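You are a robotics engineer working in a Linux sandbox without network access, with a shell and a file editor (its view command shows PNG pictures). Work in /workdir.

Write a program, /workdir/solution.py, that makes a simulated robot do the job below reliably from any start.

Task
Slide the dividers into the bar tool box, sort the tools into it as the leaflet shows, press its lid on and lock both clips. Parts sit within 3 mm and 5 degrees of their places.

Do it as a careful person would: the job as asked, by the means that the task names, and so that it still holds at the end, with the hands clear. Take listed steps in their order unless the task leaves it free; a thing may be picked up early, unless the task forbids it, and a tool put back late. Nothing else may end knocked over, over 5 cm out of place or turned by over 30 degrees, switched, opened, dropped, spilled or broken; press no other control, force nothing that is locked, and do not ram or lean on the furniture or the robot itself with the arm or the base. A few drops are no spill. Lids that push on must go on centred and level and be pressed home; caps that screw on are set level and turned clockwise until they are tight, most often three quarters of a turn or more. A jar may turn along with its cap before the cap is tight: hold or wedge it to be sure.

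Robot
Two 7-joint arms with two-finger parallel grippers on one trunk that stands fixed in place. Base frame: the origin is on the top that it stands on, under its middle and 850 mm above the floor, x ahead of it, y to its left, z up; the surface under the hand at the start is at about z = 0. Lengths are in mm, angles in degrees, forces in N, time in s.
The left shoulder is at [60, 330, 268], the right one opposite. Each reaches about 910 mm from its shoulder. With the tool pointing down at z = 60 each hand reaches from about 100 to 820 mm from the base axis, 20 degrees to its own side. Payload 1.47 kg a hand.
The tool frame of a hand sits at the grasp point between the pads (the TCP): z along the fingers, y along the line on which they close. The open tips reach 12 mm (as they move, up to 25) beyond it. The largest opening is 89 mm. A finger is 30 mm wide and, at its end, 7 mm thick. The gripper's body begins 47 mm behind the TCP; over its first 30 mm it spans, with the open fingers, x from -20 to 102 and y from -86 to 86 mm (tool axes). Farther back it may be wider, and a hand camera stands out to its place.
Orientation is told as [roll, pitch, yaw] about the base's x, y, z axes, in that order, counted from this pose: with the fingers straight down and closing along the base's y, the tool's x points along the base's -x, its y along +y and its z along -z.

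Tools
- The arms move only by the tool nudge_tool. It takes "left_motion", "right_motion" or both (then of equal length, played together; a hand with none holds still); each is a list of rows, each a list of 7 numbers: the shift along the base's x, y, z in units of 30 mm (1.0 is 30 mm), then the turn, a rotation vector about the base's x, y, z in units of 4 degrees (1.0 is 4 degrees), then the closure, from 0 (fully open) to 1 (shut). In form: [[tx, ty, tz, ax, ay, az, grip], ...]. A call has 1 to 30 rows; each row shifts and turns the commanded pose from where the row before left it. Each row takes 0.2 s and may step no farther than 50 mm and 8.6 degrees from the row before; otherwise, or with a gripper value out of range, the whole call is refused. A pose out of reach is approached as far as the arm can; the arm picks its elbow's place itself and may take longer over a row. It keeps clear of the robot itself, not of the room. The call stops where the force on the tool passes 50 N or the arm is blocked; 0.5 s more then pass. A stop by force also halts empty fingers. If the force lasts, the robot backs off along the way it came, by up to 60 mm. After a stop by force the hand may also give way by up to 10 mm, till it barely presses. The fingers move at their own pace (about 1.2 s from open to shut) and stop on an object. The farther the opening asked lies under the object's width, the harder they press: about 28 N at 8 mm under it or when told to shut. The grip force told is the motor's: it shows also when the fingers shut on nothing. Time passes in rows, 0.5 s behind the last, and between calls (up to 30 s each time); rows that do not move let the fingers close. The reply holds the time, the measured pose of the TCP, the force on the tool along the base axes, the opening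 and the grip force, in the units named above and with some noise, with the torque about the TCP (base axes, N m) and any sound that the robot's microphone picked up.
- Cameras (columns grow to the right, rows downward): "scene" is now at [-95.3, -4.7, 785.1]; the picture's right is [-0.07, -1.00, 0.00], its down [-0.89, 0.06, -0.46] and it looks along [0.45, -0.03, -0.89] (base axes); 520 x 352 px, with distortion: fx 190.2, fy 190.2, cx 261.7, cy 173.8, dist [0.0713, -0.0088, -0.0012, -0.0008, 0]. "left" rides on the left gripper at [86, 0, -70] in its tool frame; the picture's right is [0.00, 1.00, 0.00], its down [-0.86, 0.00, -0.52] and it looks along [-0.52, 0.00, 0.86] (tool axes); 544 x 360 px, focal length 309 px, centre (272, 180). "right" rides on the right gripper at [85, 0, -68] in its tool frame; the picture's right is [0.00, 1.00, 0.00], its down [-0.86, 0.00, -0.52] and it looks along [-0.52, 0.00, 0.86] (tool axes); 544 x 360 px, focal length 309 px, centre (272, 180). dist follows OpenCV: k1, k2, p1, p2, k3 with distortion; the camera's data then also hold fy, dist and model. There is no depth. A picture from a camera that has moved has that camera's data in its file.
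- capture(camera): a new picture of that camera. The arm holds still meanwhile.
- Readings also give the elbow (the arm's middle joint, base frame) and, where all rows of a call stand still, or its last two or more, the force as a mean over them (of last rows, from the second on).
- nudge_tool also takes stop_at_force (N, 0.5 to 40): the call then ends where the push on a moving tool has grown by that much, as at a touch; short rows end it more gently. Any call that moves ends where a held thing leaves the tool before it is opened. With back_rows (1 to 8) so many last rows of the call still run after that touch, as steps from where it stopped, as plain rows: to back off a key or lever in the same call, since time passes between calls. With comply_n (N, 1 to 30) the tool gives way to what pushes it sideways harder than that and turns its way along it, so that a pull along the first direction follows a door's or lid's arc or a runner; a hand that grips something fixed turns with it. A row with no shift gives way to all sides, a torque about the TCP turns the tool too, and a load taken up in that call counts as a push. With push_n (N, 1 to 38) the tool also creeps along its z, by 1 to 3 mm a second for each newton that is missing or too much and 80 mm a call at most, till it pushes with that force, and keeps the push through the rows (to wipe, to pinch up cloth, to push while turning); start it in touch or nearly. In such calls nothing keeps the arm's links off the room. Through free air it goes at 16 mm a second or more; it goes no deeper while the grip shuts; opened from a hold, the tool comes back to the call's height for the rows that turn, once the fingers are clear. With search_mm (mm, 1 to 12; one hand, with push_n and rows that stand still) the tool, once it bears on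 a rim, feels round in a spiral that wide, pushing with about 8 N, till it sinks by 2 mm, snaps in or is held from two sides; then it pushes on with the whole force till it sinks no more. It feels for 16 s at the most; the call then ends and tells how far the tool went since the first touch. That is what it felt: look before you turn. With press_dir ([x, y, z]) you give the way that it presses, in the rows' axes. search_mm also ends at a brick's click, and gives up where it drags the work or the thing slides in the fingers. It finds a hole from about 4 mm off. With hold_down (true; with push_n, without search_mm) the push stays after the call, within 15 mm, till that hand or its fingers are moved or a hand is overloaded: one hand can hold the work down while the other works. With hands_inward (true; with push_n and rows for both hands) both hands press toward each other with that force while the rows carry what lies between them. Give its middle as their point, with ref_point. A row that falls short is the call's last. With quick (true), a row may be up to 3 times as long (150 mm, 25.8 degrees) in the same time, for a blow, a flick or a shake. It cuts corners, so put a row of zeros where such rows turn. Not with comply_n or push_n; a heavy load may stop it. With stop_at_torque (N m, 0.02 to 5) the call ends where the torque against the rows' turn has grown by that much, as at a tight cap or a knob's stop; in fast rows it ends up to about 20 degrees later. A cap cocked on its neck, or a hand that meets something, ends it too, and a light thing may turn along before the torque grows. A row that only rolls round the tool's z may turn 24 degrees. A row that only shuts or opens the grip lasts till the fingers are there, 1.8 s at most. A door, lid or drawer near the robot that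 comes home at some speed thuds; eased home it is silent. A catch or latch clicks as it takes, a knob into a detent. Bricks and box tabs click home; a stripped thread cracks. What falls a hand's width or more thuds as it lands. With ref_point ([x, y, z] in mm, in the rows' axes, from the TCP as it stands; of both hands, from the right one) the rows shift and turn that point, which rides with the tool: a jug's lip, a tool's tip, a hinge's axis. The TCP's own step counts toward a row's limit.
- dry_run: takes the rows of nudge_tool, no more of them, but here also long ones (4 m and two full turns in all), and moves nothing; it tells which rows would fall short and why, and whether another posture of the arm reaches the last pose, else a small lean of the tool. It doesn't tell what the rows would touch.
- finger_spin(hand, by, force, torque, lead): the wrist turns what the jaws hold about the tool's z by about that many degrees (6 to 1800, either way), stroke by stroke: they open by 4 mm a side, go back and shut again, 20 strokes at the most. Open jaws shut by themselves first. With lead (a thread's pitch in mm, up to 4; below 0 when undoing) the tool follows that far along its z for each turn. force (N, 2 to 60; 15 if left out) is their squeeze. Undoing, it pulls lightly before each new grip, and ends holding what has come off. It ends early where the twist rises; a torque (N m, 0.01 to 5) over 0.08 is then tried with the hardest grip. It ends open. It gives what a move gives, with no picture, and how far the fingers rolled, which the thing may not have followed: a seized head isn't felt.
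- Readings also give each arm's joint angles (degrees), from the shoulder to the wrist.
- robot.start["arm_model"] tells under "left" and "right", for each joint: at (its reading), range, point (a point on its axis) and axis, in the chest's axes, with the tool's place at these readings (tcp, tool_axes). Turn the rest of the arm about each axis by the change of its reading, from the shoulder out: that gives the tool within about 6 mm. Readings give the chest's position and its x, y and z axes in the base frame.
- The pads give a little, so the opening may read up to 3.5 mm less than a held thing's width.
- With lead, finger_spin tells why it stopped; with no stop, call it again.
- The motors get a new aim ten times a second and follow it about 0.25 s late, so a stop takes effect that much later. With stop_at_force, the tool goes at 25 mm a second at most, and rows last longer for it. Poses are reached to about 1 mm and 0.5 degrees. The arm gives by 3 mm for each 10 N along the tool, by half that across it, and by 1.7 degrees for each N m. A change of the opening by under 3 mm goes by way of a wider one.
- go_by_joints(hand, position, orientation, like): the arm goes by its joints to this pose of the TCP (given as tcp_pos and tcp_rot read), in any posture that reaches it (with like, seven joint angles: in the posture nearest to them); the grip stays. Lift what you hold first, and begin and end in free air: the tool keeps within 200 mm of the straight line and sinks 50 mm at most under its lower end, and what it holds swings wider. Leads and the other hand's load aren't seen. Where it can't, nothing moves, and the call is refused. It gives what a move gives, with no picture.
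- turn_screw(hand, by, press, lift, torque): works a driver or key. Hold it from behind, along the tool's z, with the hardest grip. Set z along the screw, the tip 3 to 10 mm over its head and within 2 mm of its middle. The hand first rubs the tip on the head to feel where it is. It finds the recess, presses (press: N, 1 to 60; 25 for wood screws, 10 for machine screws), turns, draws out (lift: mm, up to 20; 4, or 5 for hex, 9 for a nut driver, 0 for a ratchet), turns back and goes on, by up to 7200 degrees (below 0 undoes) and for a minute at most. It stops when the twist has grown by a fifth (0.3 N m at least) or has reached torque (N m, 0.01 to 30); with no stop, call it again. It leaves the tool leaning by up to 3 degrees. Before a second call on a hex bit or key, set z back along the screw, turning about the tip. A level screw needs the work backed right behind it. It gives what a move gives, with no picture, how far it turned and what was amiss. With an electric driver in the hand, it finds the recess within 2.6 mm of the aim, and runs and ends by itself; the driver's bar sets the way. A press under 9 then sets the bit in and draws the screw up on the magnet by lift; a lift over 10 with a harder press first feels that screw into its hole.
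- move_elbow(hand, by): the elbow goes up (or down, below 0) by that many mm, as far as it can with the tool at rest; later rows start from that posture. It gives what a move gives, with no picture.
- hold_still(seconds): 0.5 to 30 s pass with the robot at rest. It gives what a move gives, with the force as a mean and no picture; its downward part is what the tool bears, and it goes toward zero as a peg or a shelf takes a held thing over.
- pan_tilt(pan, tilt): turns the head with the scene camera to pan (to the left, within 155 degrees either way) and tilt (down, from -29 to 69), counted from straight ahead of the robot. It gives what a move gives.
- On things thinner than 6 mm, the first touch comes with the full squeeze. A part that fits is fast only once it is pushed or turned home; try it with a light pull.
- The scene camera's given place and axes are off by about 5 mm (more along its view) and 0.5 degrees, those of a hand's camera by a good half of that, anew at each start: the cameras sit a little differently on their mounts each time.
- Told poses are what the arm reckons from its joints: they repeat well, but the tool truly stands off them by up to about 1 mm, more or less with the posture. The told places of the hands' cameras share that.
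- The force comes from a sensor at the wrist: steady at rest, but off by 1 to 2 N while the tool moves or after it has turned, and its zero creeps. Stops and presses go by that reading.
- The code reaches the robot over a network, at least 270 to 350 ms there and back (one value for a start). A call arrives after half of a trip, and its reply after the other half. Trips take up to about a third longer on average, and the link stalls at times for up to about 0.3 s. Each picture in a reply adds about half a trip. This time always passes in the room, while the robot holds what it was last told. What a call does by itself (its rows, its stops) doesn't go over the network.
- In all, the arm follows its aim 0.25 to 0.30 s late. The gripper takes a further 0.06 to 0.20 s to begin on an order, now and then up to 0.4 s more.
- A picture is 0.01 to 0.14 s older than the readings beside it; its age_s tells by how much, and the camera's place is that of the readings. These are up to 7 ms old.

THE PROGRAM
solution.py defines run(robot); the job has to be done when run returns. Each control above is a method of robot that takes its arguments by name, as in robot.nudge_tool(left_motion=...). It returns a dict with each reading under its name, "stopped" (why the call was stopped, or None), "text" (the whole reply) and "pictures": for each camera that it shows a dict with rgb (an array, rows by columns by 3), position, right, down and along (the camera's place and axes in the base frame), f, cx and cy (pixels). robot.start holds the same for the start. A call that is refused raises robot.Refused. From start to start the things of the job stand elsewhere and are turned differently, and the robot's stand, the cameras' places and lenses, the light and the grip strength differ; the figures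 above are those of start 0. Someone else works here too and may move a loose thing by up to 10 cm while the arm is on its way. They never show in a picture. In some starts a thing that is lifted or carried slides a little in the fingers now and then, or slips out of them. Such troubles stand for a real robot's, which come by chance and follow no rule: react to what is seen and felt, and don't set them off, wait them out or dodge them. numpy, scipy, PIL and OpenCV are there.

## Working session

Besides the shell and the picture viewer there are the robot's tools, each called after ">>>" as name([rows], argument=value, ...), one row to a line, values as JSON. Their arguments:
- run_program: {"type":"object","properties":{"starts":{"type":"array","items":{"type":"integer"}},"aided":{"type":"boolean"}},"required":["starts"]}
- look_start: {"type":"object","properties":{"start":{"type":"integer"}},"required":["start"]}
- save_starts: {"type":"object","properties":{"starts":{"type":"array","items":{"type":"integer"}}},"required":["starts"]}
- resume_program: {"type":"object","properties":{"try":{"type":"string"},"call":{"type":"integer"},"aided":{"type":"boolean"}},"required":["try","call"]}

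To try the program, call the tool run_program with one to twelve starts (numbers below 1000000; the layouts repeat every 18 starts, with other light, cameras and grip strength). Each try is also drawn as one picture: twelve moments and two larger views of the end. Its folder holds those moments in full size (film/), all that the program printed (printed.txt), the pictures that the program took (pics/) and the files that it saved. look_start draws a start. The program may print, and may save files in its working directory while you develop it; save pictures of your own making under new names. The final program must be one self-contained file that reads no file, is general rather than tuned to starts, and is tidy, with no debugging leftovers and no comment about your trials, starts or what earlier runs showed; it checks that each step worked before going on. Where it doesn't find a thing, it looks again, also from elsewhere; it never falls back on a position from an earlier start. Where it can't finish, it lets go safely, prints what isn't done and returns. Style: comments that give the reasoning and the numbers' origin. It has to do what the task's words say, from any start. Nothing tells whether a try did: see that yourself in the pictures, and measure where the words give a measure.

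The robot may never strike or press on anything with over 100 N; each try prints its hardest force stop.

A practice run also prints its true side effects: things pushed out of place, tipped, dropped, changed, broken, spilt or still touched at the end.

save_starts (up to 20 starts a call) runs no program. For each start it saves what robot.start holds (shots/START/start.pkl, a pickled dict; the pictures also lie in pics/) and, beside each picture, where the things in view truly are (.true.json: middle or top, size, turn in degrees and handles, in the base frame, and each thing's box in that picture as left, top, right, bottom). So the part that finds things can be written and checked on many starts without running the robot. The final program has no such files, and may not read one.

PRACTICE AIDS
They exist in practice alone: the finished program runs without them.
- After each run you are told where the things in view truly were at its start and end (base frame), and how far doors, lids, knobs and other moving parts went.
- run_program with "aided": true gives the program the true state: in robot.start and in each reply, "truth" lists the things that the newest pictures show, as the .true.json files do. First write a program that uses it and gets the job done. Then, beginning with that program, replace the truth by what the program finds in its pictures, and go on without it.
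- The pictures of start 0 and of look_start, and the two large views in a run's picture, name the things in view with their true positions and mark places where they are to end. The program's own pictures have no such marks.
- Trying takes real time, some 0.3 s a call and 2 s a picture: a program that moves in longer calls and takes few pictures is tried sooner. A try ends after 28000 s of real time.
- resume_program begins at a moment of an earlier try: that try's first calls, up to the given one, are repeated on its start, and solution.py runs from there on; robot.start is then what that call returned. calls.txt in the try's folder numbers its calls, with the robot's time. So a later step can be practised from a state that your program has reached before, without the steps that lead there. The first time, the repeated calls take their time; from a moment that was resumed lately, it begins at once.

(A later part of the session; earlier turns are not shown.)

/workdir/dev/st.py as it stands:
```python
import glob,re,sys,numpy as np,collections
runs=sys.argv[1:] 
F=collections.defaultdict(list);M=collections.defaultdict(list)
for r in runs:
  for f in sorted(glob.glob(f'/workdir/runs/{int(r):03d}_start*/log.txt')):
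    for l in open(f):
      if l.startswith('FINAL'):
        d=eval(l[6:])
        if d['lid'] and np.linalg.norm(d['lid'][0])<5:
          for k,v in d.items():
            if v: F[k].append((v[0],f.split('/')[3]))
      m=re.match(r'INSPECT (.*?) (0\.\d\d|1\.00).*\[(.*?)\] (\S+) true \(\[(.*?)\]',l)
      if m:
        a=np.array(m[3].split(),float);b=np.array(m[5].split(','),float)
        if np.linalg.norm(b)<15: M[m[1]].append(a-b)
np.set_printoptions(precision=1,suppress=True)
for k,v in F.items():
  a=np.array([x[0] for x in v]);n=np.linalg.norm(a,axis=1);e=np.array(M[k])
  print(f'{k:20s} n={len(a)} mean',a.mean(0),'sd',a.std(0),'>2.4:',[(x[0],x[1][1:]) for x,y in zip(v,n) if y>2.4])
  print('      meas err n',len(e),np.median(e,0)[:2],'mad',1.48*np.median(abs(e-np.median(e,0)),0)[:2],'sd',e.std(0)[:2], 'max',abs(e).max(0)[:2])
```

>>> run_program(starts=[158,176,194,142,160,145,151,152,154,155], aided=true)

```text
start 158: the program ran to its end; ended at 1422 s after 644 calls; force stops 0; side effects: none; picture: runs/046_start158/film.png
truly, at the start (base frame, mm): bar tool box middle [203.0, -126.0, 43.0], turned -177.0 degrees; long divider middle [295.0, 321.0, 34.0], turned 0.0 degrees; cross divider middle [370.0, 281.0, 34.0], turned 0.0 degrees; cross divider middle [220.0, 281.0, 34.0], turned 0.0 degrees; short divider middle [200.0, 241.0, 34.0], turned 0.0 degrees; sticker roll middle [193.0, 158.0, 26.0], turned 34.0 degrees; spare charger middle [392.0, -69.0, 29.0], turned -75.0 degrees; cased whisk middle [28.0, 203.0, 53.0], turned 99.0 degrees; straw bundle middle [293.0, -274.0, 15.0], turned -2.0 degrees; straw bundle middle [278.0, -311.0, 15.0], turned -2.0 degrees; small measuring cup middle [235.0, 390.0, 24.0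], turned -37.0 degrees; small measuring cup middle [182.0, 25.0, 24.0], turned -92.0 degrees; small measuring cup middle [427.0, 215.0, 30.0], turned 139.0 degrees; tool box lid middle [279.0, -431.0, 24.0], turned -2.0 degrees; water pitcher lid middle [566.0, 438.0, 288.0], turned -111.0 degrees; left tool tray middle [295.0, 205.0, 10.0], turned -90.0 degrees
truly, at the end (base frame, mm): bar tool box middle [237.0, -110.0, 43.0], turned 163.0 degrees; long divider middle [225.0, -151.0, 32.0], turned -17.0 degrees; cross divider middle [283.0, -98.0, 32.0], turned -107.0 degrees; cross divider middle [205.0, -75.0, 32.0], turned 73.0 degrees; short divider middle [321.0, -110.0, 32.0], turned 162.0 degrees; sticker roll middle [331.0, -77.0, 24.0], turned -72.0 degrees; spare charger middle [312.0, -143.0, 33.0], turned -17.0 degrees; cased whisk middle [167.0, -62.0, 31.0], turned 162.0 degrees; straw bundle middle [219.0, -168.0, 13.0], turned -17.0 degrees; straw bundle middle [213.0, -187.0, 13.0], turned 163.0 degrees; small measuring cup middle [244.0, -87.0, 56.0], turned -37.0 degrees; small measuring cup middle [244.0, -87.0, 42.0], turned 161.0 degrees; small measuring cup middle [243.0, -87.0, 28.0], turned 137.0 degrees; tool box lid middle [237.0, -110.0, 97.0], turned -17.0 degrees; water pitcher lid middle [566.0, 438.0, 288.0], turned -111.0 degrees; right tool tray middle [280.0, -395.0, 5.0], turned -92.0 degrees
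truly, parts that move: left lid clip turns from 0 (shut) to 150 (open) degrees: 149.6 at the start, -0 to 150 on the way, -0 at the end; right lid clip turns from 0 (shut) to 150 (open) degrees: 149.6 at the start, -0 to 150 on the way, -0 at the end; left bench drawer slides from 0 (shut) to 340 (open) mm: 0 at the start, 0 to 0 on the way, 0 at the end

start 176: the program ran to its end; ended at 1233 s after 539 calls; force stops 0; side effects: none; picture: runs/046_start176/film.png
truly, at the start (base frame, mm): bar tool box middle [203.0, -126.0, 43.0], turned -177.0 degrees; long divider middle [295.0, 321.0, 34.0], turned 0.0 degrees; cross divider middle [370.0, 281.0, 34.0], turned 0.0 degrees; cross divider middle [220.0, 281.0, 34.0], turned 0.0 degrees; short divider middle [200.0, 241.0, 34.0], turned 0.0 degrees; sticker roll middle [193.0, 158.0, 26.0], turned 34.0 degrees; spare charger middle [392.0, -69.0, 29.0], turned -75.0 degrees; cased whisk middle [28.0, 203.0, 53.0], turned 99.0 degrees; straw bundle middle [293.0, -274.0, 15.0], turned -2.0 degrees; straw bundle middle [278.0, -311.0, 15.0], turned -2.0 degrees; small measuring cup middle [235.0, 390.0, 24.0], turned -37.0 degrees; small measuring cup middle [182.0, 25.0, 24.0], turned -92.0 degrees; small measuring cup middle [427.0, 215.0, 30.0], turned 139.0 degrees; tool box lid middle [279.0, -431.0, 24.0], turned -2.0 degrees; left lid clip middle [341.0, -118.0, 58.0], turned to 149.6 degrees (shut 0.0, open 150.0); tool box leaflet middle [596.0, -122.0, 133.0], turned -90.0 degrees
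truly, at the end (base frame, mm): bar tool box middle [239.0, -117.0, 43.0], turned 157.0 degrees; long divider middle [224.0, -155.0, 32.0], turned -23.0 degrees; cross divider middle [287.0, -109.0, 32.0], turned -113.0 degrees; cross divider middle [212.0, -78.0, 32.0], turned 67.0 degrees; short divider middle [323.0, -125.0, 32.0], turned 157.0 degrees; sticker roll middle [338.0, -96.0, 24.0], turned -84.0 degrees; spare charger middle [310.0, -155.0, 33.0], turned -24.0 degrees; cased whisk middle [176.0, -61.0, 31.0], turned 157.0 degrees; straw bundle middle [217.0, -171.0, 13.0], turned -23.0 degrees; straw bundle middle [209.0, -191.0, 13.0], turned 157.0 degrees; small measuring cup middle [251.0, -93.0, 56.0], turned -60.0 degrees; small measuring cup middle [250.0, -93.0, 42.0], turned -24.0 degrees; small measuring cup middle [250.0, -93.0, 28.0], turned 130.0 degrees; tool box lid middle [239.0, -117.0, 97.0], turned -23.0 degrees; water pitcher lid middle [566.0, 438.0, 288.0], turned -111.0 degrees; right tool tray middle [280.0, -395.0, 5.0], turned -92.0 degrees
truly, parts that move: left lid clip turns from 0 (shut) to 150 (open) degrees: 149.6 at the start, -0 to 150 on the way, -0 at the end; right lid clip turns from 0 (shut) to 150 (open) degrees: 149.6 at the start, -0 to 150 on the way, -0 at the end; middle bench drawer slides from 0 (shut) to 340 (open) mm: 0 at the start, 0 to 0 on the way, 0 at the end; left bench drawer slides from 0 (shut) to 340 (open) mm: 0 at the start, 0 to 0 on the way, 0 at the end

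start 194: the program ran to its end; ended at 1372 s after 617 calls; force stops 0; side effects: none; picture: runs/046_start194/film.png
truly, at the start (base frame, mm): bar tool box middle [203.0, -126.0, 43.0], turned -177.0 degrees; long divider middle [295.0, 321.0, 34.0], turned 0.0 degrees; cross divider middle [370.0, 281.0, 34.0], turned 0.0 degrees; cross divider middle [220.0, 281.0, 34.0], turned 0.0 degrees; short divider middle [200.0, 241.0, 34.0], turned 0.0 degrees; sticker roll middle [193.0, 158.0, 26.0], turned 34.0 degrees; spare charger middle [392.0, -69.0, 29.0], turned -75.0 degrees; cased whisk middle [28.0, 203.0, 53.0], turned 99.0 degrees; straw bundle middle [293.0, -274.0, 15.0], turned -2.0 degrees; straw bundle middle [278.0, -311.0, 15.0], turned -2.0 degrees; small measuring cup middle [235.0, 390.0, 24.0], turned -37.0 degrees; small measuring cup middle [182.0, 25.0, 24.0], turned -92.0 degrees; small measuring cup middle [427.0, 215.0, 30.0], turned 139.0 degrees; tool box lid middle [279.0, -431.0, 24.0], turned -2.0 degrees; left lid clip middle [341.0, -118.0, 58.0], turned to 149.6 degrees (shut 0.0, open 150.0); tool box leaflet middle [596.0, -122.0, 133.0], turned -90.0 degrees
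truly, at the end (base frame, mm): bar tool box middle [239.0, -109.0, 43.0], turned 157.0 degrees; long divider middle [224.0, -148.0, 32.0], turned -23.0 degrees; cross divider middle [287.0, -103.0, 32.0], turned -113.0 degrees; cross divider middle [213.0, -70.0, 32.0], turned 67.0 degrees; short divider middle [324.0, -119.0, 32.0], turned 157.0 degrees; sticker roll middle [338.0, -89.0, 24.0], turned -81.0 degrees; spare charger middle [311.0, -150.0, 33.0], turned -23.0 degrees; cased whisk middle [175.0, -55.0, 31.0], turned 157.0 degrees; straw bundle middle [217.0, -163.0, 13.0], turned -23.0 degrees; straw bundle middle [207.0, -183.0, 13.0], turned 157.0 degrees; small measuring cup middle [248.0, -87.0, 56.0], turned -114.0 degrees; small measuring cup middle [249.0, -87.0, 42.0], turned -26.0 degrees; small measuring cup middle [250.0, -87.0, 28.0], turned 131.0 degrees; tool box lid middle [239.0, -109.0, 97.0], turned -23.0 degrees; water pitcher lid middle [566.0, 438.0, 288.0], turned -111.0 degrees; right tool tray middle [280.0, -395.0, 5.0], turned -92.0 degrees
truly, parts that move: left lid clip turns from 0 (shut) to 150 (open) degrees: 149.6 at the start, -0 to 150 on the way, -0 at the end; right lid clip turns from 0 (shut) to 150 (open) degrees: 149.6 at the start, -0 to 150 on the way, -0 at the end; middle bench drawer slides from 0 (shut) to 340 (open) mm: 0 at the start, 0 to 0 on the way, 0 at the end; left bench drawer slides from 0 (shut) to 340 (open) mm: 0 at the start, 0 to 0 on the way, 0 at the end

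start 142: the program ran to its end; ended at 1170 s after 534 calls; force stops 0; side effects: none; picture: runs/046_start142/film.png
truly, at the start (base frame, mm): bar tool box middle [232.0, -72.0, 43.0], turned 6.0 degrees; long divider middle [345.0, 371.0, 34.0], turned 0.0 degrees; cross divider middle [420.0, 331.0, 34.0], turned 0.0 degrees; cross divider middle [270.0, 331.0, 34.0], turned 0.0 degrees; short divider middle [250.0, 291.0, 34.0], turned 0.0 degrees; sticker roll middle [290.0, 246.0, 26.0], turned -91.0 degrees; spare charger middle [376.0, 201.0, 35.0], turned 84.0 degrees; cased whisk middle [424.0, 267.0, 59.0], turned 2.0 degrees; straw bundle middle [353.0, -253.0, 15.0], turned 0.0 degrees; straw bundle middle [339.0, -291.0, 15.0], turned 0.0 degrees; small measuring cup middle [326.0, 485.0, 24.0], turned 142.0 degrees; small measuring cup middle [460.0, 166.0, 30.0], turned 140.0 degrees; small measuring cup middle [58.0, 88.0, 24.0], turned -112.0 degrees; tool box lid middle [345.0, -411.0, 24.0], turned 0.0 degrees; right lid clip middle [370.0, -59.0, 58.0], turned to 149.6 degrees (shut 0.0, open 150.0); left tool tray middle [345.0, 255.0, 10.0], turned -90.0 degrees
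truly, at the end (base frame, mm): bar tool box middle [267.0, -63.0, 43.0], turned -21.0 degrees; long divider middle [281.0, -24.0, 32.0], turned -21.0 degrees; cross divider middle [220.0, -72.0, 32.0], turned -111.0 degrees; cross divider middle [295.0, -101.0, 32.0], turned -111.0 degrees; short divider middle [181.0, -57.0, 32.0], turned -22.0 degrees; sticker roll middle [171.0, -86.0, 24.0], turned -94.0 degrees; spare charger middle [195.0, -27.0, 33.0], turned 159.0 degrees; cased whisk middle [334.0, -116.0, 31.0], turned -21.0 degrees; straw bundle middle [287.0, -9.0, 13.0], turned 159.0 degrees; straw bundle middle [294.0, 11.0, 13.0], turned -21.0 degrees; small measuring cup middle [258.0, -86.0, 42.0], turned 84.0 degrees; small measuring cup middle [258.0, -86.0, 28.0], turned 156.0 degrees; small measuring cup middle [257.0, -86.0, 56.0], turned -169.0 degrees; tool box lid middle [267.0, -63.0, 97.0], turned -21.0 degrees; water pitcher lid middle [616.0, 488.0, 288.0], turned -111.0 degrees
truly, parts that move: right lid clip turns from 0 (shut) to 150 (open) degrees: 149.6 at the start, -0 to 150 on the way, -0 at the end; left lid clip turns from 0 (shut) to 150 (open) degrees: 149.6 at the start, -0 to 150 on the way, -0 at the end; middle bench drawer slides from 0 (shut) to 340 (open) mm: 0 at the start, 0 to 0 on the way, 0 at the end

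start 160: the program ran to its end; ended at 1144 s after 495 calls; force stops 0; side effects: none; picture: runs/046_start160/film.png
truly, at the start (base frame, mm): bar tool box middle [232.0, -72.0, 43.0], turned 6.0 degrees; long divider middle [345.0, 371.0, 34.0], turned 0.0 degrees; cross divider middle [420.0, 331.0, 34.0], turned 0.0 degrees; cross divider middle [270.0, 331.0, 34.0], turned 0.0 degrees; short divider middle [250.0, 291.0, 34.0], turned 0.0 degrees; sticker roll middle [290.0, 246.0, 26.0], turned -91.0 degrees; spare charger middle [376.0, 201.0, 35.0], turned 84.0 degrees; cased whisk middle [424.0, 267.0, 59.0], turned 2.0 degrees; straw bundle middle [353.0, -253.0, 15.0], turned 0.0 degrees; straw bundle middle [339.0, -291.0, 15.0], turned 0.0 degrees; small measuring cup middle [326.0, 485.0, 24.0], turned 142.0 degrees; small measuring cup middle [460.0, 166.0, 30.0], turned 140.0 degrees; small measuring cup middle [58.0, 88.0, 24.0], turned -112.0 degrees; tool box lid middle [345.0, -411.0, 24.0], turned 0.0 degrees; right lid clip middle [370.0, -59.0, 58.0], turned to 149.6 degrees (shut 0.0, open 150.0); tool box leaflet middle [653.0, -50.0, 133.0], turned -86.0 degrees
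truly, at the end (base frame, mm): bar tool box middle [274.0, -63.0, 43.0], turned -19.0 degrees; long divider middle [286.0, -24.0, 32.0], turned -19.0 degrees; cross divider middle [227.0, -74.0, 32.0], turned -108.0 degrees; cross divider middle [304.0, -101.0, 32.0], turned -108.0 degrees; short divider middle [190.0, -61.0, 32.0], turned -19.0 degrees; sticker roll middle [178.0, -94.0, 24.0], turned -90.0 degrees; spare charger middle [200.0, -31.0, 33.0], turned 161.0 degrees; cased whisk middle [342.0, -114.0, 31.0], turned -19.0 degrees; straw bundle middle [293.0, -7.0, 13.0], turned -19.0 degrees; straw bundle middle [300.0, 12.0, 13.0], turned -19.0 degrees; small measuring cup middle [266.0, -87.0, 42.0], turned 87.0 degrees; small measuring cup middle [266.0, -87.0, 28.0], turned 158.0 degrees; small measuring cup middle [267.0, -87.0, 56.0], turned -167.0 degrees; tool box lid middle [274.0, -63.0, 97.0], turned -19.0 degrees; water pitcher lid middle [616.0, 488.0, 288.0], turned -111.0 degrees; right tool tray middle [345.0, -375.0, 5.0], turned -90.0 degrees
truly, parts that move: right lid clip turns from 0 (shut) to 150 (open) degrees: 149.6 at the start, -0 to 150 on the way, -0 at the end; left lid clip turns from 0 (shut) to 150 (open) degrees: 149.6 at the start, -0 to 150 on the way, -0 at the end; middle bench drawer slides from 0 (shut) to 340 (open) mm: 0 at the start, 0 to 0 on the way, 0 at the end

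start 145: the program ran to its end; ended at 1358 s after 612 calls; force stops 0; side effects: none; picture: runs/046_start145/film.png
truly, at the start (base frame, mm): bar tool box middle [243.0, -99.0, 43.0], turned -4.0 degrees; long divider middle [345.0, 371.0, 34.0], turned 0.0 degrees; cross divider middle [420.0, 331.0, 34.0], turned 0.0 degrees; cross divider middle [270.0, 331.0, 34.0], turned 0.0 degrees; short divider middle [250.0, 291.0, 34.0], turned 0.0 degrees; sticker roll middle [116.0, 70.0, 20.0], turned 76.0 degrees; spare charger middle [267.0, 152.0, 35.0], turned -72.0 degrees; cased whisk middle [279.0, 489.0, 53.0], turned 59.0 degrees; straw bundle middle [433.0, -101.0, 9.0], turned -93.0 degrees; straw bundle middle [368.0, -292.0, 15.0], turned -4.0 degrees; small measuring cup middle [99.0, 206.0, 24.0], turned -113.0 degrees; small measuring cup middle [386.0, 55.0, 24.0], turned -8.0 degrees; small measuring cup middle [424.0, 237.0, 30.0], turned -102.0 degrees; tool box lid middle [365.0, -412.0, 24.0], turned -4.0 degrees; right lid clip middle [381.0, -109.0, 58.0], turned to 149.6 degrees (shut 0.0, open 150.0); water pitcher lid middle [616.0, 488.0, 288.0], turned -111.0 degrees
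truly, at the end (base frame, mm): bar tool box middle [265.0, -103.0, 43.0], turned -19.0 degrees; long divider middle [278.0, -63.0, 32.0], turned -19.0 degrees; cross divider middle [219.0, -114.0, 32.0], turned -108.0 degrees; cross divider middle [296.0, -139.0, 32.0], turned -108.0 degrees; short divider middle [180.0, -101.0, 32.0], turned -19.0 degrees; sticker roll middle [170.0, -133.0, 24.0], turned 64.0 degrees; spare charger middle [192.0, -70.0, 33.0], turned 161.0 degrees; cased whisk middle [334.0, -153.0, 31.0], turned -19.0 degrees; straw bundle middle [284.0, -46.0, 13.0], turned -19.0 degrees; straw bundle middle [292.0, -27.0, 13.0], turned -19.0 degrees; small measuring cup middle [257.0, -127.0, 42.0], turned -60.0 degrees; small measuring cup middle [256.0, -127.0, 56.0], turned -118.0 degrees; small measuring cup middle [258.0, -126.0, 28.0], turned -103.0 degrees; tool box lid middle [265.0, -103.0, 97.0], turned -19.0 degrees; water pitcher lid middle [616.0, 488.0, 288.0], turned -111.0 degrees
truly, parts that move: right lid clip turns from 0 (shut) to 150 (open) degrees: 149.6 at the start, -0 to 150 on the way, -0 at the end; left lid clip turns from 0 (shut) to 150 (open) degrees: 149.6 at the start, -0 to 150 on the way, -0 at the end; middle bench drawer slides from 0 (shut) to 340 (open) mm: 0 at the start, 0 to 0 on the way, 0 at the end

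start 151: the program ran to its end; ended at 1101 s after 484 calls; force stops 0; side effects: none; picture: runs/046_start151/film.png
truly, at the start (base frame, mm): bar tool box middle [259.0, -118.0, 43.0], turned 179.0 degrees; long divider middle [345.0, 371.0, 34.0], turned 0.0 degrees; cross divider middle [420.0, 331.0, 34.0], turned 0.0 degrees; cross divider middle [270.0, 331.0, 34.0], turned 0.0 degrees; short divider middle [250.0, 291.0, 34.0], turned 0.0 degrees; sticker roll middle [352.0, 467.0, 20.0], turned -120.0 degrees; spare charger middle [541.0, 241.0, 29.0], turned 157.0 degrees; cased whisk middle [388.0, 184.0, 59.0], turned 93.0 degrees; straw bundle middle [358.0, -257.0, 15.0], turned 1.0 degrees; straw bundle middle [345.0, -295.0, 15.0], turned 1.0 degrees; small measuring cup middle [98.0, 150.0, 24.0], turned 124.0 degrees; small measuring cup middle [288.0, 50.0, 24.0], turned 112.0 degrees; small measuring cup middle [485.0, -78.0, 24.0], turned 94.0 degrees; tool box lid middle [353.0, -415.0, 24.0], turned 1.0 degrees; left lid clip middle [398.0, -120.0, 58.0], turned to 149.6 degrees (shut 0.0, open 150.0); left tool tray middle [345.0, 255.0, 10.0], turned -90.0 degrees
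truly, at the end (base frame, mm): bar tool box middle [283.0, -110.0, 43.0], turned 166.0 degrees; long divider middle [274.0, -150.0, 32.0], turned -14.0 degrees; cross divider middle [329.0, -96.0, 32.0], turned -103.0 degrees; cross divider middle [250.0, -76.0, 32.0], turned -103.0 degrees; short divider middle [368.0, -105.0, 32.0], turned 166.0 degrees; sticker roll middle [376.0, -72.0, 24.0], turned 63.0 degrees; spare charger middle [361.0, -137.0, 33.0], turned 166.0 degrees; cased whisk middle [210.0, -66.0, 31.0], turned 166.0 degrees; straw bundle middle [270.0, -168.0, 13.0], turned 166.0 degrees; straw bundle middle [264.0, -188.0, 13.0], turned 166.0 degrees; small measuring cup middle [290.0, -85.0, 56.0], turned 165.0 degrees; small measuring cup middle [290.0, -86.0, 42.0], turned 10.0 degrees; small measuring cup middle [290.0, -87.0, 28.0], turned 42.0 degrees; tool box lid middle [283.0, -110.0, 97.0], turned -14.0 degrees; water pitcher lid middle [616.0, 488.0, 288.0], turned -111.0 degrees
truly, parts that move: left lid clip turns from 0 (shut) to 150 (open) degrees: 149.6 at the start, -0 to 150 on the way, -0 at the end; right lid clip turns from 0 (shut) to 150 (open) degrees: 149.6 at the start, -0 to 150 on the way, -0 at the end; middle bench drawer slides from 0 (shut) to 340 (open) mm: 0 at the start, 0 to 0 on the way, 0 at the end

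start 152: the program ran to its end; ended at 1270 s after 566 calls; force stops 0; side effects: none; picture: runs/046_start152/film.png
truly, at the start (base frame, mm): bar tool box middle [246.0, -59.0, 43.0], turned 146.0 degrees; long divider middle [345.0, 371.0, 34.0], turned 0.0 degrees; cross divider middle [420.0, 331.0, 34.0], turned 0.0 degrees; cross divider middle [270.0, 331.0, 34.0], turned 0.0 degrees; short divider middle [250.0, 291.0, 34.0], turned 0.0 degrees; sticker roll middle [238.0, 479.0, 20.0], turned -94.0 degrees; spare charger middle [312.0, 147.0, 35.0], turned 11.0 degrees; cased whisk middle [542.0, 285.0, 53.0], turned -155.0 degrees; straw bundle middle [353.0, -253.0, 15.0], turned 0.0 degrees; straw bundle middle [339.0, -291.0, 15.0], turned 0.0 degrees; small measuring cup middle [224.0, 157.0, 30.0], turned 18.0 degrees; small measuring cup middle [458.0, 148.0, 30.0], turned 15.0 degrees; small measuring cup middle [230.0, 243.0, 30.0], turned 111.0 degrees; tool box lid middle [345.0, -411.0, 24.0], turned 0.0 degrees; left lid clip middle [361.0, -137.0, 58.0], turned to 149.6 degrees (shut 0.0, open 150.0); left tool tray middle [345.0, 255.0, 10.0], turned -90.0 degrees
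truly, at the end (base frame, mm): bar tool box middle [245.0, -64.0, 43.0], turned 144.0 degrees; long divider middle [221.0, -99.0, 32.0], turned -36.0 degrees; cross divider middle [293.0, -68.0, 32.0], turned -125.0 degrees; cross divider middle [228.0, -21.0, 32.0], turned -126.0 degrees; short divider middle [325.0, -92.0, 32.0], turned -36.0 degrees; sticker roll middle [344.0, -65.0, 24.0], turned 13.0 degrees; spare charger middle [305.0, -119.0, 33.0], turned -37.0 degrees; cased whisk middle [194.0, 4.0, 31.0], turned 144.0 degrees; straw bundle middle [209.0, -114.0, 13.0], turned -36.0 degrees; straw bundle middle [198.0, -130.0, 13.0], turned 144.0 degrees; small measuring cup middle [259.0, -45.0, 28.0], turned 92.0 degrees; small measuring cup middle [259.0, -45.0, 56.0], turned 121.0 degrees; small measuring cup middle [259.0, -44.0, 42.0], turned -107.0 degrees; tool box lid middle [245.0, -64.0, 97.0], turned -36.0 degrees; water pitcher lid middle [616.0, 488.0, 288.0], turned -111.0 degrees
truly, parts that move: left lid clip turns from 0 (shut) to 150 (open) degrees: 149.6 at the start, -0 to 150 on the way, -0 at the end; right lid clip turns from 0 (shut) to 150 (open) degrees: 149.6 at the start, -0 to 150 on the way, -0 at the end; left bench drawer slides from 0 (shut) to 340 (open) mm: 0 at the start, 0 to 0 on the way, 0 at the end

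start 154: the program ran to its end; ended at 1132 s after 484 calls; force stops 0; side effects: none; picture: runs/046_start154/film.png
truly, at the start (base frame, mm): bar tool box middle [289.0, -200.0, 43.0], turned 170.0 degrees; long divider middle [295.0, 271.0, 34.0], turned 0.0 degrees; cross divider middle [370.0, 231.0, 34.0], turned 0.0 degrees; cross divider middle [220.0, 231.0, 34.0], turned 0.0 degrees; short divider middle [200.0, 191.0, 34.0], turned 0.0 degrees; sticker roll middle [497.0, 170.0, 20.0], turned -169.0 degrees; spare charger middle [274.0, -26.0, 29.0], turned 142.0 degrees; cased whisk middle [400.0, 145.0, 59.0], turned -90.0 degrees; straw bundle middle [296.0, -356.0, 15.0], turned 0.0 degrees; straw bundle middle [283.0, -394.0, 15.0], turned 0.0 degrees; small measuring cup middle [191.0, 90.0, 30.0], turned -159.0 degrees; small measuring cup middle [6.0, 149.0, 24.0], turned 7.0 degrees; small measuring cup middle [324.0, 353.0, 24.0], turned -84.0 degrees; tool box lid middle [289.0, -514.0, 24.0], turned 0.0 degrees; left lid clip middle [425.0, -225.0, 58.0], turned to 149.6 degrees (shut 0.0, open 150.0); water pitcher lid middle [566.0, 388.0, 288.0], turned -111.0 degrees
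truly, at the end (base frame, mm): bar tool box middle [292.0, -202.0, 43.0], turned 169.0 degrees; long divider middle [285.0, -243.0, 32.0], turned -11.0 degrees; cross divider middle [337.0, -185.0, 32.0], turned -100.0 degrees; cross divider middle [257.0, -169.0, 32.0], turned 80.0 degrees; short divider middle [376.0, -193.0, 32.0], turned -10.0 degrees; sticker roll middle [382.0, -161.0, 24.0], turned 107.0 degrees; spare charger middle [369.0, -225.0, 33.0], turned 169.0 degrees; cased whisk middle [216.0, -162.0, 31.0], turned -11.0 degrees; straw bundle middle [281.0, -259.0, 13.0], turned 170.0 degrees; straw bundle middle [275.0, -280.0, 13.0], turned 169.0 degrees; small measuring cup middle [298.0, -177.0, 28.0], turned -115.0 degrees; small measuring cup middle [297.0, -177.0, 56.0], turned 141.0 degrees; small measuring cup middle [297.0, -177.0, 42.0], turned 15.0 degrees; tool box lid middle [292.0, -202.0, 97.0], turned -11.0 degrees; water pitcher lid middle [566.0, 388.0, 288.0], turned -111.0 degrees; right tool tray middle [289.0, -478.0, 5.0], turned -90.0 degrees
truly, parts that move: left lid clip turns from 0 (shut) to 150 (open) degrees: 149.6 at the start, -0 to 150 on the way, -0 at the end; right lid clip turns from 0 (shut) to 150 (open) degrees: 149.6 at the start, -0 to 150 on the way, -0 at the end

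start 155: the program ran to its end; ended at 1239 s after 555 calls; force stops 0; side effects: none; picture: runs/046_start155/film.png
truly, at the start (base frame, mm): bar tool box middle [217.0, -91.0, 43.0], turned -96.0 degrees; long divider middle [307.0, 336.0, 34.0], turned 1.0 degrees; cross divider middle [383.0, 298.0, 34.0], turned 1.0 degrees; cross divider middle [233.0, 294.0, 34.0], turned 1.0 degrees; short divider middle [214.0, 254.0, 34.0], turned 1.0 degrees; sticker roll middle [110.0, 206.0, 20.0], turned 0.0 degrees; spare charger middle [388.0, 136.0, 35.0], turned 149.0 degrees; cased whisk middle [400.0, -48.0, 53.0], turned -71.0 degrees; straw bundle middle [285.0, -302.0, 15.0], turned 2.0 degrees; straw bundle middle [272.0, -340.0, 15.0], turned 2.0 degrees; small measuring cup middle [228.0, 114.0, 30.0], turned 14.0 degrees; small measuring cup middle [434.0, 245.0, 30.0], turned 74.0 degrees; small measuring cup middle [313.0, 124.0, 30.0], turned -128.0 degrees; tool box lid middle [282.0, -460.0, 24.0], turned 2.0 degrees; tool box leaflet middle [591.0, -80.0, 133.0], turned -93.0 degrees; left lid clip middle [230.0, 47.0, 58.0], turned to 149.6 degrees (shut 0.0, open 150.0)
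truly, at the end (base frame, mm): bar tool box middle [218.0, -85.0, 43.0], turned -97.0 degrees; long divider middle [260.0, -89.0, 32.0], turned -98.0 degrees; cross divider middle [200.0, -41.0, 32.0], turned -7.0 degrees; cross divider middle [189.0, -122.0, 32.0], turned -7.0 degrees; short divider middle [205.0, -1.0, 32.0], turned -97.0 degrees; sticker roll middle [172.0, 4.0, 24.0], turned 7.0 degrees; spare charger middle [239.0, -6.0, 33.0], turned 83.0 degrees; cased whisk middle [184.0, -160.0, 31.0], turned -98.0 degrees; straw bundle middle [276.0, -92.0, 13.0], turned 82.0 degrees; straw bundle middle [297.0, -96.0, 13.0], turned 82.0 degrees; small measuring cup middle [193.0, -81.0, 28.0], turned 25.0 degrees; small measuring cup middle [194.0, -82.0, 56.0], turned 83.0 degrees; small measuring cup middle [193.0, -82.0, 42.0], turned -101.0 degrees; tool box lid middle [218.0, -85.0, 97.0], turned 82.0 degrees; water pitcher lid middle [566.0, 438.0, 288.0], turned -111.0 degrees; right tool tray middle [280.0, -424.0, 5.0], turned -88.0 degrees
truly, parts that move: left lid clip turns from 0 (shut) to 150 (open) degrees: 149.6 at the start, -0 to 150 on the way, -0 at the end; right lid clip turns from 0 (shut) to 150 (open) degrees: 149.6 at the start, -0 to 150 on the way, -0 at the end
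```

```bash
cd /workdir/dev; for s in 158 176 194 142 160 145 151 152 154 155; do echo "== $s"; grep -hE "VERDICT|FINAL" ../runs/046_start$s/log.txt | cut -c1-420; grep -vE "^\s*$" ../runs/046_start$s/printed.txt | cut -c1-160 | head -12; done; mkdir -p bak46; cp p*.py bak46/; cat p0_head.py p2_eye.py p1_arm.py p3_things.py p4_job.py > bak46/solution.py
```

```text
== 158
FINAL {'long divider': ([-1, 1, 0], 0, 0), 'left cross divider': ([0, 0, 0], 0, 0), 'right cross divider': ([0, 1, 0], 0, 0), 'short divider': ([1, 0, 0], 0, -1), 'charger': ([0, 1, 0], 0, 0), 'sticker roll': ([1, -1, 0], 0, 0), 'cup 1': ([1, 1, 0], 0, 0), 'cup 2': ([0, 1, 0], 0, 0), 'cup 3': ([0, 1, 0], 0, 0), 'whisk': ([0, 0, 0], 90, -1), 'white straws': ([0, 1, 0], 0, 0), 'black straws': ([0, 2, 0], 0, 0), 'lid': 
VERDICT {} [-0.0, -0.0]
== 176
FINAL {'long divider': ([-1, -1, 0], 0, 0), 'left cross divider': ([-1, -1, 0], 0, 0), 'right cross divider': ([0, 0, 0], 0, 0), 'short divider': ([1, 0, 0], 0, 0), 'charger': ([1, -1, 0], 0, -1), 'sticker roll': ([-2, 0, 0], 0, 0), 'cup 1': ([-1, -1, 0], 0, 0), 'cup 2': ([-1, -1, 0], 0, 0), 'cup 3': ([-2, -2, 0], 0, 0), 'whisk': ([-1, -2, 0], 90, 0), 'white straws': ([-1, 1, 0], 0, 0), 'black straws': ([-1, 0, 0], 0
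VERDICT {} [-0.0, -0.0]
== 194
FINAL {'long divider': ([-2, 0, 0], 0, 0), 'left cross divider': ([-1, 0, 0], 0, 0), 'right cross divider': ([-1, 0, 0], 0, 0), 'short divider': ([-1, 0, 0], 0, 0), 'charger': ([-1, 1, 0], 0, 0), 'sticker roll': ([-2, 1, 0], 0, 0), 'cup 1': ([-1, 0, 0], 0, 0), 'cup 2': ([0, 1, 0], 0, 0), 'cup 3': ([0, 1, 0], 0, 0), 'whisk': ([-1, 1, 0], 90, 0), 'white straws': ([0, 1, 0], 0, 0), 'black straws': ([-1, 0, 0], 0, 0), 'l
VERDICT {} [-0.0, -0.0]
== 142
FINAL {'long divider': ([-1, 0, 0], 0, 0), 'left cross divider': ([0, 0, 0], 0, 0), 'right cross divider': ([-1, 0, 0], 0, 0), 'short divider': ([-1, -1, 0], 0, -1), 'charger': ([1, -1, 0], 0, 0), 'sticker roll': ([0, 2, 0], 0, 0), 'cup 1': ([0, 0, 0], 0, 0), 'cup 2': ([0, 0, 0], 0, 0), 'cup 3': ([-1, 0, 0], 0, 0), 'whisk': ([1, 0, 0], 90, 0), 'white straws': ([-2, -1, 0], 0, 0), 'black straws': ([-1, -1, 0], 0, 0), 
VERDICT {} [-0.0, -0.0]
== 160
FINAL {'long divider': ([-1, -1, 0], 0, 0), 'left cross divider': ([0, -1, 0], 0, 1), 'right cross divider': ([0, -1, 0], 0, 1), 'short divider': ([1, 0, 0], 0, 0), 'charger': ([1, -2, 0], 0, 0), 'sticker roll': ([0, -2, 0], 0, 0), 'cup 1': ([0, 0, 0], 0, 0), 'cup 2': ([0, 0, 0], 0, 0), 'cup 3': ([1, 0, 0], 0, 0), 'whisk': ([0, -1, 0], 90, 0), 'white straws': ([0, 0, 0], 0, 0), 'black straws': ([0, 0, 0], 0, 0), 'lid
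VERDICT {} [-0.0, -0.0]
== 145
FINAL {'long divider': ([-1, 1, 0], 0, 0), 'left cross divider': ([0, 0, 0], 0, 1), 'right cross divider': ([0, 1, 0], 0, 1), 'short divider': ([0, 0, 0], 0, 0), 'charger': ([1, 0, 0], 0, 0), 'sticker roll': ([1, -1, 0], 0, 0), 'cup 1': ([1, 1, 0], 0, 0), 'cup 2': ([0, 0, 0], 0, 0), 'cup 3': ([-1, -1, 0], 0, 0), 'whisk': ([0, 0, 0], 90, 0), 'white straws': ([1, 1, 0], 0, 0), 'black straws': ([0, 1, 0], 0, 0), 'lid': 
VERDICT {} [-0.0, -0.0]
== 151
FINAL {'long divider': ([-1, -1, 0], 0, 0), 'left cross divider': ([-1, 0, 0], 0, 1), 'right cross divider': ([0, 0, 0], 0, 1), 'short divider': ([0, 0, 0], 0, 0), 'charger': ([-1, -1, 0], 0, 0), 'sticker roll': ([0, -1, 0], 0, 0), 'cup 1': ([-1, 1, 0], 0, 0), 'cup 2': ([-1, 0, 0], 0, 0), 'cup 3': ([-1, -1, 0], 0, 0), 'whisk': ([0, 0, 0], 90, 0), 'white straws': ([0, 1, 0], 0, 0), 'black straws': ([-1, 1, 0], 0, 0), 
VERDICT {} [-0.0, -0.0]
== 152
FINAL {'long divider': ([-1, 1, 0], 0, 0), 'left cross divider': ([-1, 0, 0], 0, 1), 'right cross divider': ([-1, 0, 0], 0, 0), 'short divider': ([0, 0, 0], 0, 0), 'charger': ([0, 1, 0], 0, -1), 'sticker roll': ([0, 1, 0], 0, 0), 'cup 1': ([0, 1, 0], 0, 0), 'cup 2': ([0, 1, 0], 0, 0), 'cup 3': ([0, 1, 0], 0, 0), 'whisk': ([0, 0, 0], 90, 0), 'white straws': ([-1, 2, 0], 0, 0), 'black straws': ([0, 3, 0], 0, 0), 'lid':
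VERDICT {'black straws': ([0, 3, 0], 0, 0)} [-0.0, -0.0]
== 154
FINAL {'long divider': ([-1, 0, 0], 0, 0), 'left cross divider': ([0, 0, 0], 0, 1), 'right cross divider': ([0, -1, 0], 0, 1), 'short divider': ([0, 0, 0], 0, 1), 'charger': ([1, 0, 0], 0, 0), 'sticker roll': ([0, 1, 0], 0, 0), 'cup 1': ([-1, -1, 0], 0, 0), 'cup 2': ([0, 0, 0], 0, 0), 'cup 3': ([0, 0, 0], 0, 0), 'whisk': ([1, 0, 0], 90, 0), 'white straws': ([2, 1, 0], 0, 0), 'black straws': ([0, -1, 0], 0, 1), 'lid':
VERDICT {} [-0.0, -0.0]
== 155
FINAL {'long divider': ([-2, 1, 0], 0, -1), 'left cross divider': ([-1, 1, 0], 0, 0), 'right cross divider': ([0, 1, 0], 0, 0), 'short divider': ([0, 1, 0], 0, 0), 'charger': ([0, 2, 0], 0, 0), 'sticker roll': ([-1, 1, 0], 0, 0), 'cup 1': ([-1, 0, 0], 0, 0), 'cup 2': ([0, 0, 0], 0, 0), 'cup 3': ([0, 1, 0], 0, 0), 'whisk': ([-2, 1, 0], 90, -1), 'white straws': ([0, 0, 0], 0, -1), 'black straws': ([-1, 0, 0], 0, -1), '
VERDICT {} [-0.0, -0.0]
```

```bash
cd /workdir/dev; grep -n "straws" ../runs/046_start152/log.txt | cut -c1-220 | head -30; python3 st.py 046 045 2>&1 | tail -30 | cut -c1-200; grep -n "^class \|^def " p3_things.py
```

```text
53:SPOT white straws True 0.84 0.33 0.32 0.30 [ 338. -292.   15.] err [-0.8 -0.7  0. ] -0.0
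54:SPOT black straws True 0.73 0.45 0.43 0.39 [ 352. -250.   15.] err [-0.8  2.8  0. ] -2.7
504:STEP white straws call 388 cpu 71
505:CHOOSE white straws right 7.5 grasp 1.0 19.2 
515:SPOT white straws True 0.86 0.14 [ 339. -293.   15.] err [-0.2 -1.6  0. ] -0.1
516:CHOOSE white straws right 7.8 grasp 1.0 19.2 
521:STILL white straws True 0.53
538:INSPECT white straws 0.89 0.89 0.89 0.89 [-2.9 -0.  -0. ] 0.0 true ([-3, -1, 0], 0, 0)
552:INSPECT white straws 0.89 0.89 0.89 0.88 [-0.2 -0.  -0. ] 0.0 true ([-1, 0, 0], 0, 0)
553:STEP black straws call 427 cpu 75
554:CHOOSE black straws left 2.7 grasp 0.0 19.2 
563:SPOT black straws True 0.66 [ 352. -247.   15.] err [-1.3  6.3 -0. ] -0.5
564:CHOOSE black straws left 2.2 grasp 0.0 19.2 
569:STILL black straws True 0.62
587:INSPECT black straws 0.88 0.88 0.88 0.88 [-0.1  0.  -0. ] 0.0 true ([0, 2, 0], 0, 0)
603:STEP white straws call 459 cpu 88
607:INSPECT white straws 0.88 0.88 0.88 0.88 [-0.1  0.  -0. ] 0.0 true ([0, 1, 0], 0, 0)
735:FINAL {'long divider': ([-1, 1, 0], 0, 0), 'left cross divider': ([-1, 0, 0], 0, 1), 'right cross divider': ([-1, 0, 0], 0, 0), 'short divider': ([0, 0, 0], 0, 0), 'charger': ([0, 1, 0], 0, -1), 'sticker roll': ([0, 
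736:VERDICT {'black straws': ([0, 3, 0], 0, 0)} [-0.0, -0.0]
long divider         n=22 mean [-1.   0.2  0. ] sd [0.6 0.7 0. ] >2.4: []
      meas err n 24 [0.  0.3] mad [0.7 0.5] sd [0.8 0.5] max [2.  1.3]
left cross divider   n=22 mean [-0.4 -0.3  0. ] sd [0.6 0.5 0. ] >2.4: []
      meas err n 25 [0.1 0. ] mad [0.6 0. ] sd [0.6 0.7] max [1.5 1. ]
right cross divider  n=22 mean [-0.3  0.2  0. ] sd [0.5 0.7 0. ] >2.4: []
      meas err n 27 [0.4 0. ] mad [0.7 0. ] sd [0.8 0.9] max [1.8 2. ]
short divider        n=22 mean [ 0.2 -0.   0. ] sd [0.7 0.6 0. ] >2.4: []
      meas err n 22 [-0.5 -0.2] mad [0.7 1. ] sd [1.1 0.7] max [3.  1.4]
charger              n=22 mean [0. 0. 0.] sd [1.  1.1 0. ] >2.4: [([-2, -2, 0], '45_start140')]
      meas err n 53 [-0.1  0.3] mad [0.6 0.9] sd [0.8 0.8] max [3.  1.8]
sticker roll         n=22 mean [ 0. -0.  0.] sd [1.  0.9 0. ] >2.4: []
      meas err n 71 [-0.4  0. ] mad [0.6 0.4] sd [0.6 0.4] max [1.9 1.2]
cup 1                n=22 mean [ 0. -0.  0.] sd [0.7 1.  0. ] >2.4: []
      meas err n 31 [-0.2  0. ] mad [0.9 0.4] sd [0.7 0.5] max [1.4 1.2]
cup 2                n=22 mean [ 0. -0.  0.] sd [0.7 0.7 0. ] >2.4: []
      meas err n 32 [-0.2 -0.1] mad [0.4 0.6] sd [0.7 0.5] max [1.6 1. ]
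cup 3                n=22 mean [-0.1 -0.   0. ] sd [0.8 0.9 0. ] >2.4: [([-2, -2, 0], '46_start176')]
      meas err n 56 [ 0.  -0.1] mad [0.4 0.5] sd [0.6 0.5] max [1.6 1.3]
whisk                n=22 mean [-0.3 -0.2  0. ] sd [2.5 0.8 0. ] >2.4: [([-8, 1, 0], '45_start122'), ([6, -1, 0], '45_start124'), ([4, -1, 0], '45_start127'), ([-3, -1, 0], '45_start140')]
      meas err n 81 [0.3 0. ] mad [0.6 0.6] sd [0.7 0.6] max [2.1 1.8]
white straws         n=22 mean [0.  0.4 0. ] sd [1.2 0.8 0. ] >2.4: []
      meas err n 51 [0.1 0. ] mad [0.7 1.5] sd [0.6 1. ] max [1.5 3. ]
black straws         n=22 mean [-0.2  0.3  0. ] sd [0.9 1.1 0. ] >2.4: [([0, 3, 0], '46_start152')]
      meas err n 30 [-0.1 -1. ] mad [0.6 1.5] sd [0.5 0.9] max [1.2 2. ]
lid                  n=22 mean [0. 0. 0.] sd [0. 0. 0.] >2.4: []
      meas err n 22 [0. 0.] mad [0. 0.] sd [0. 0.] max [0. 0.]
19:def pinch(at, width, yaw=0.0, pitch=0.0, inset=0.0):
24:class Hold:
45:class Thing:
171:class Box(Thing):
205:class Divider(Thing):
299:class Charger(Thing):
332:class Roll(Thing):
356:class Cup(Thing):
393:class Whisk(Thing):
430:def bundle(half_length):
437:class Straws(Thing):
494:class WhiteStraws(Straws):
500:class BlackStraws(Straws):
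507:class Lid(Thing):
549:def packing_list():
```

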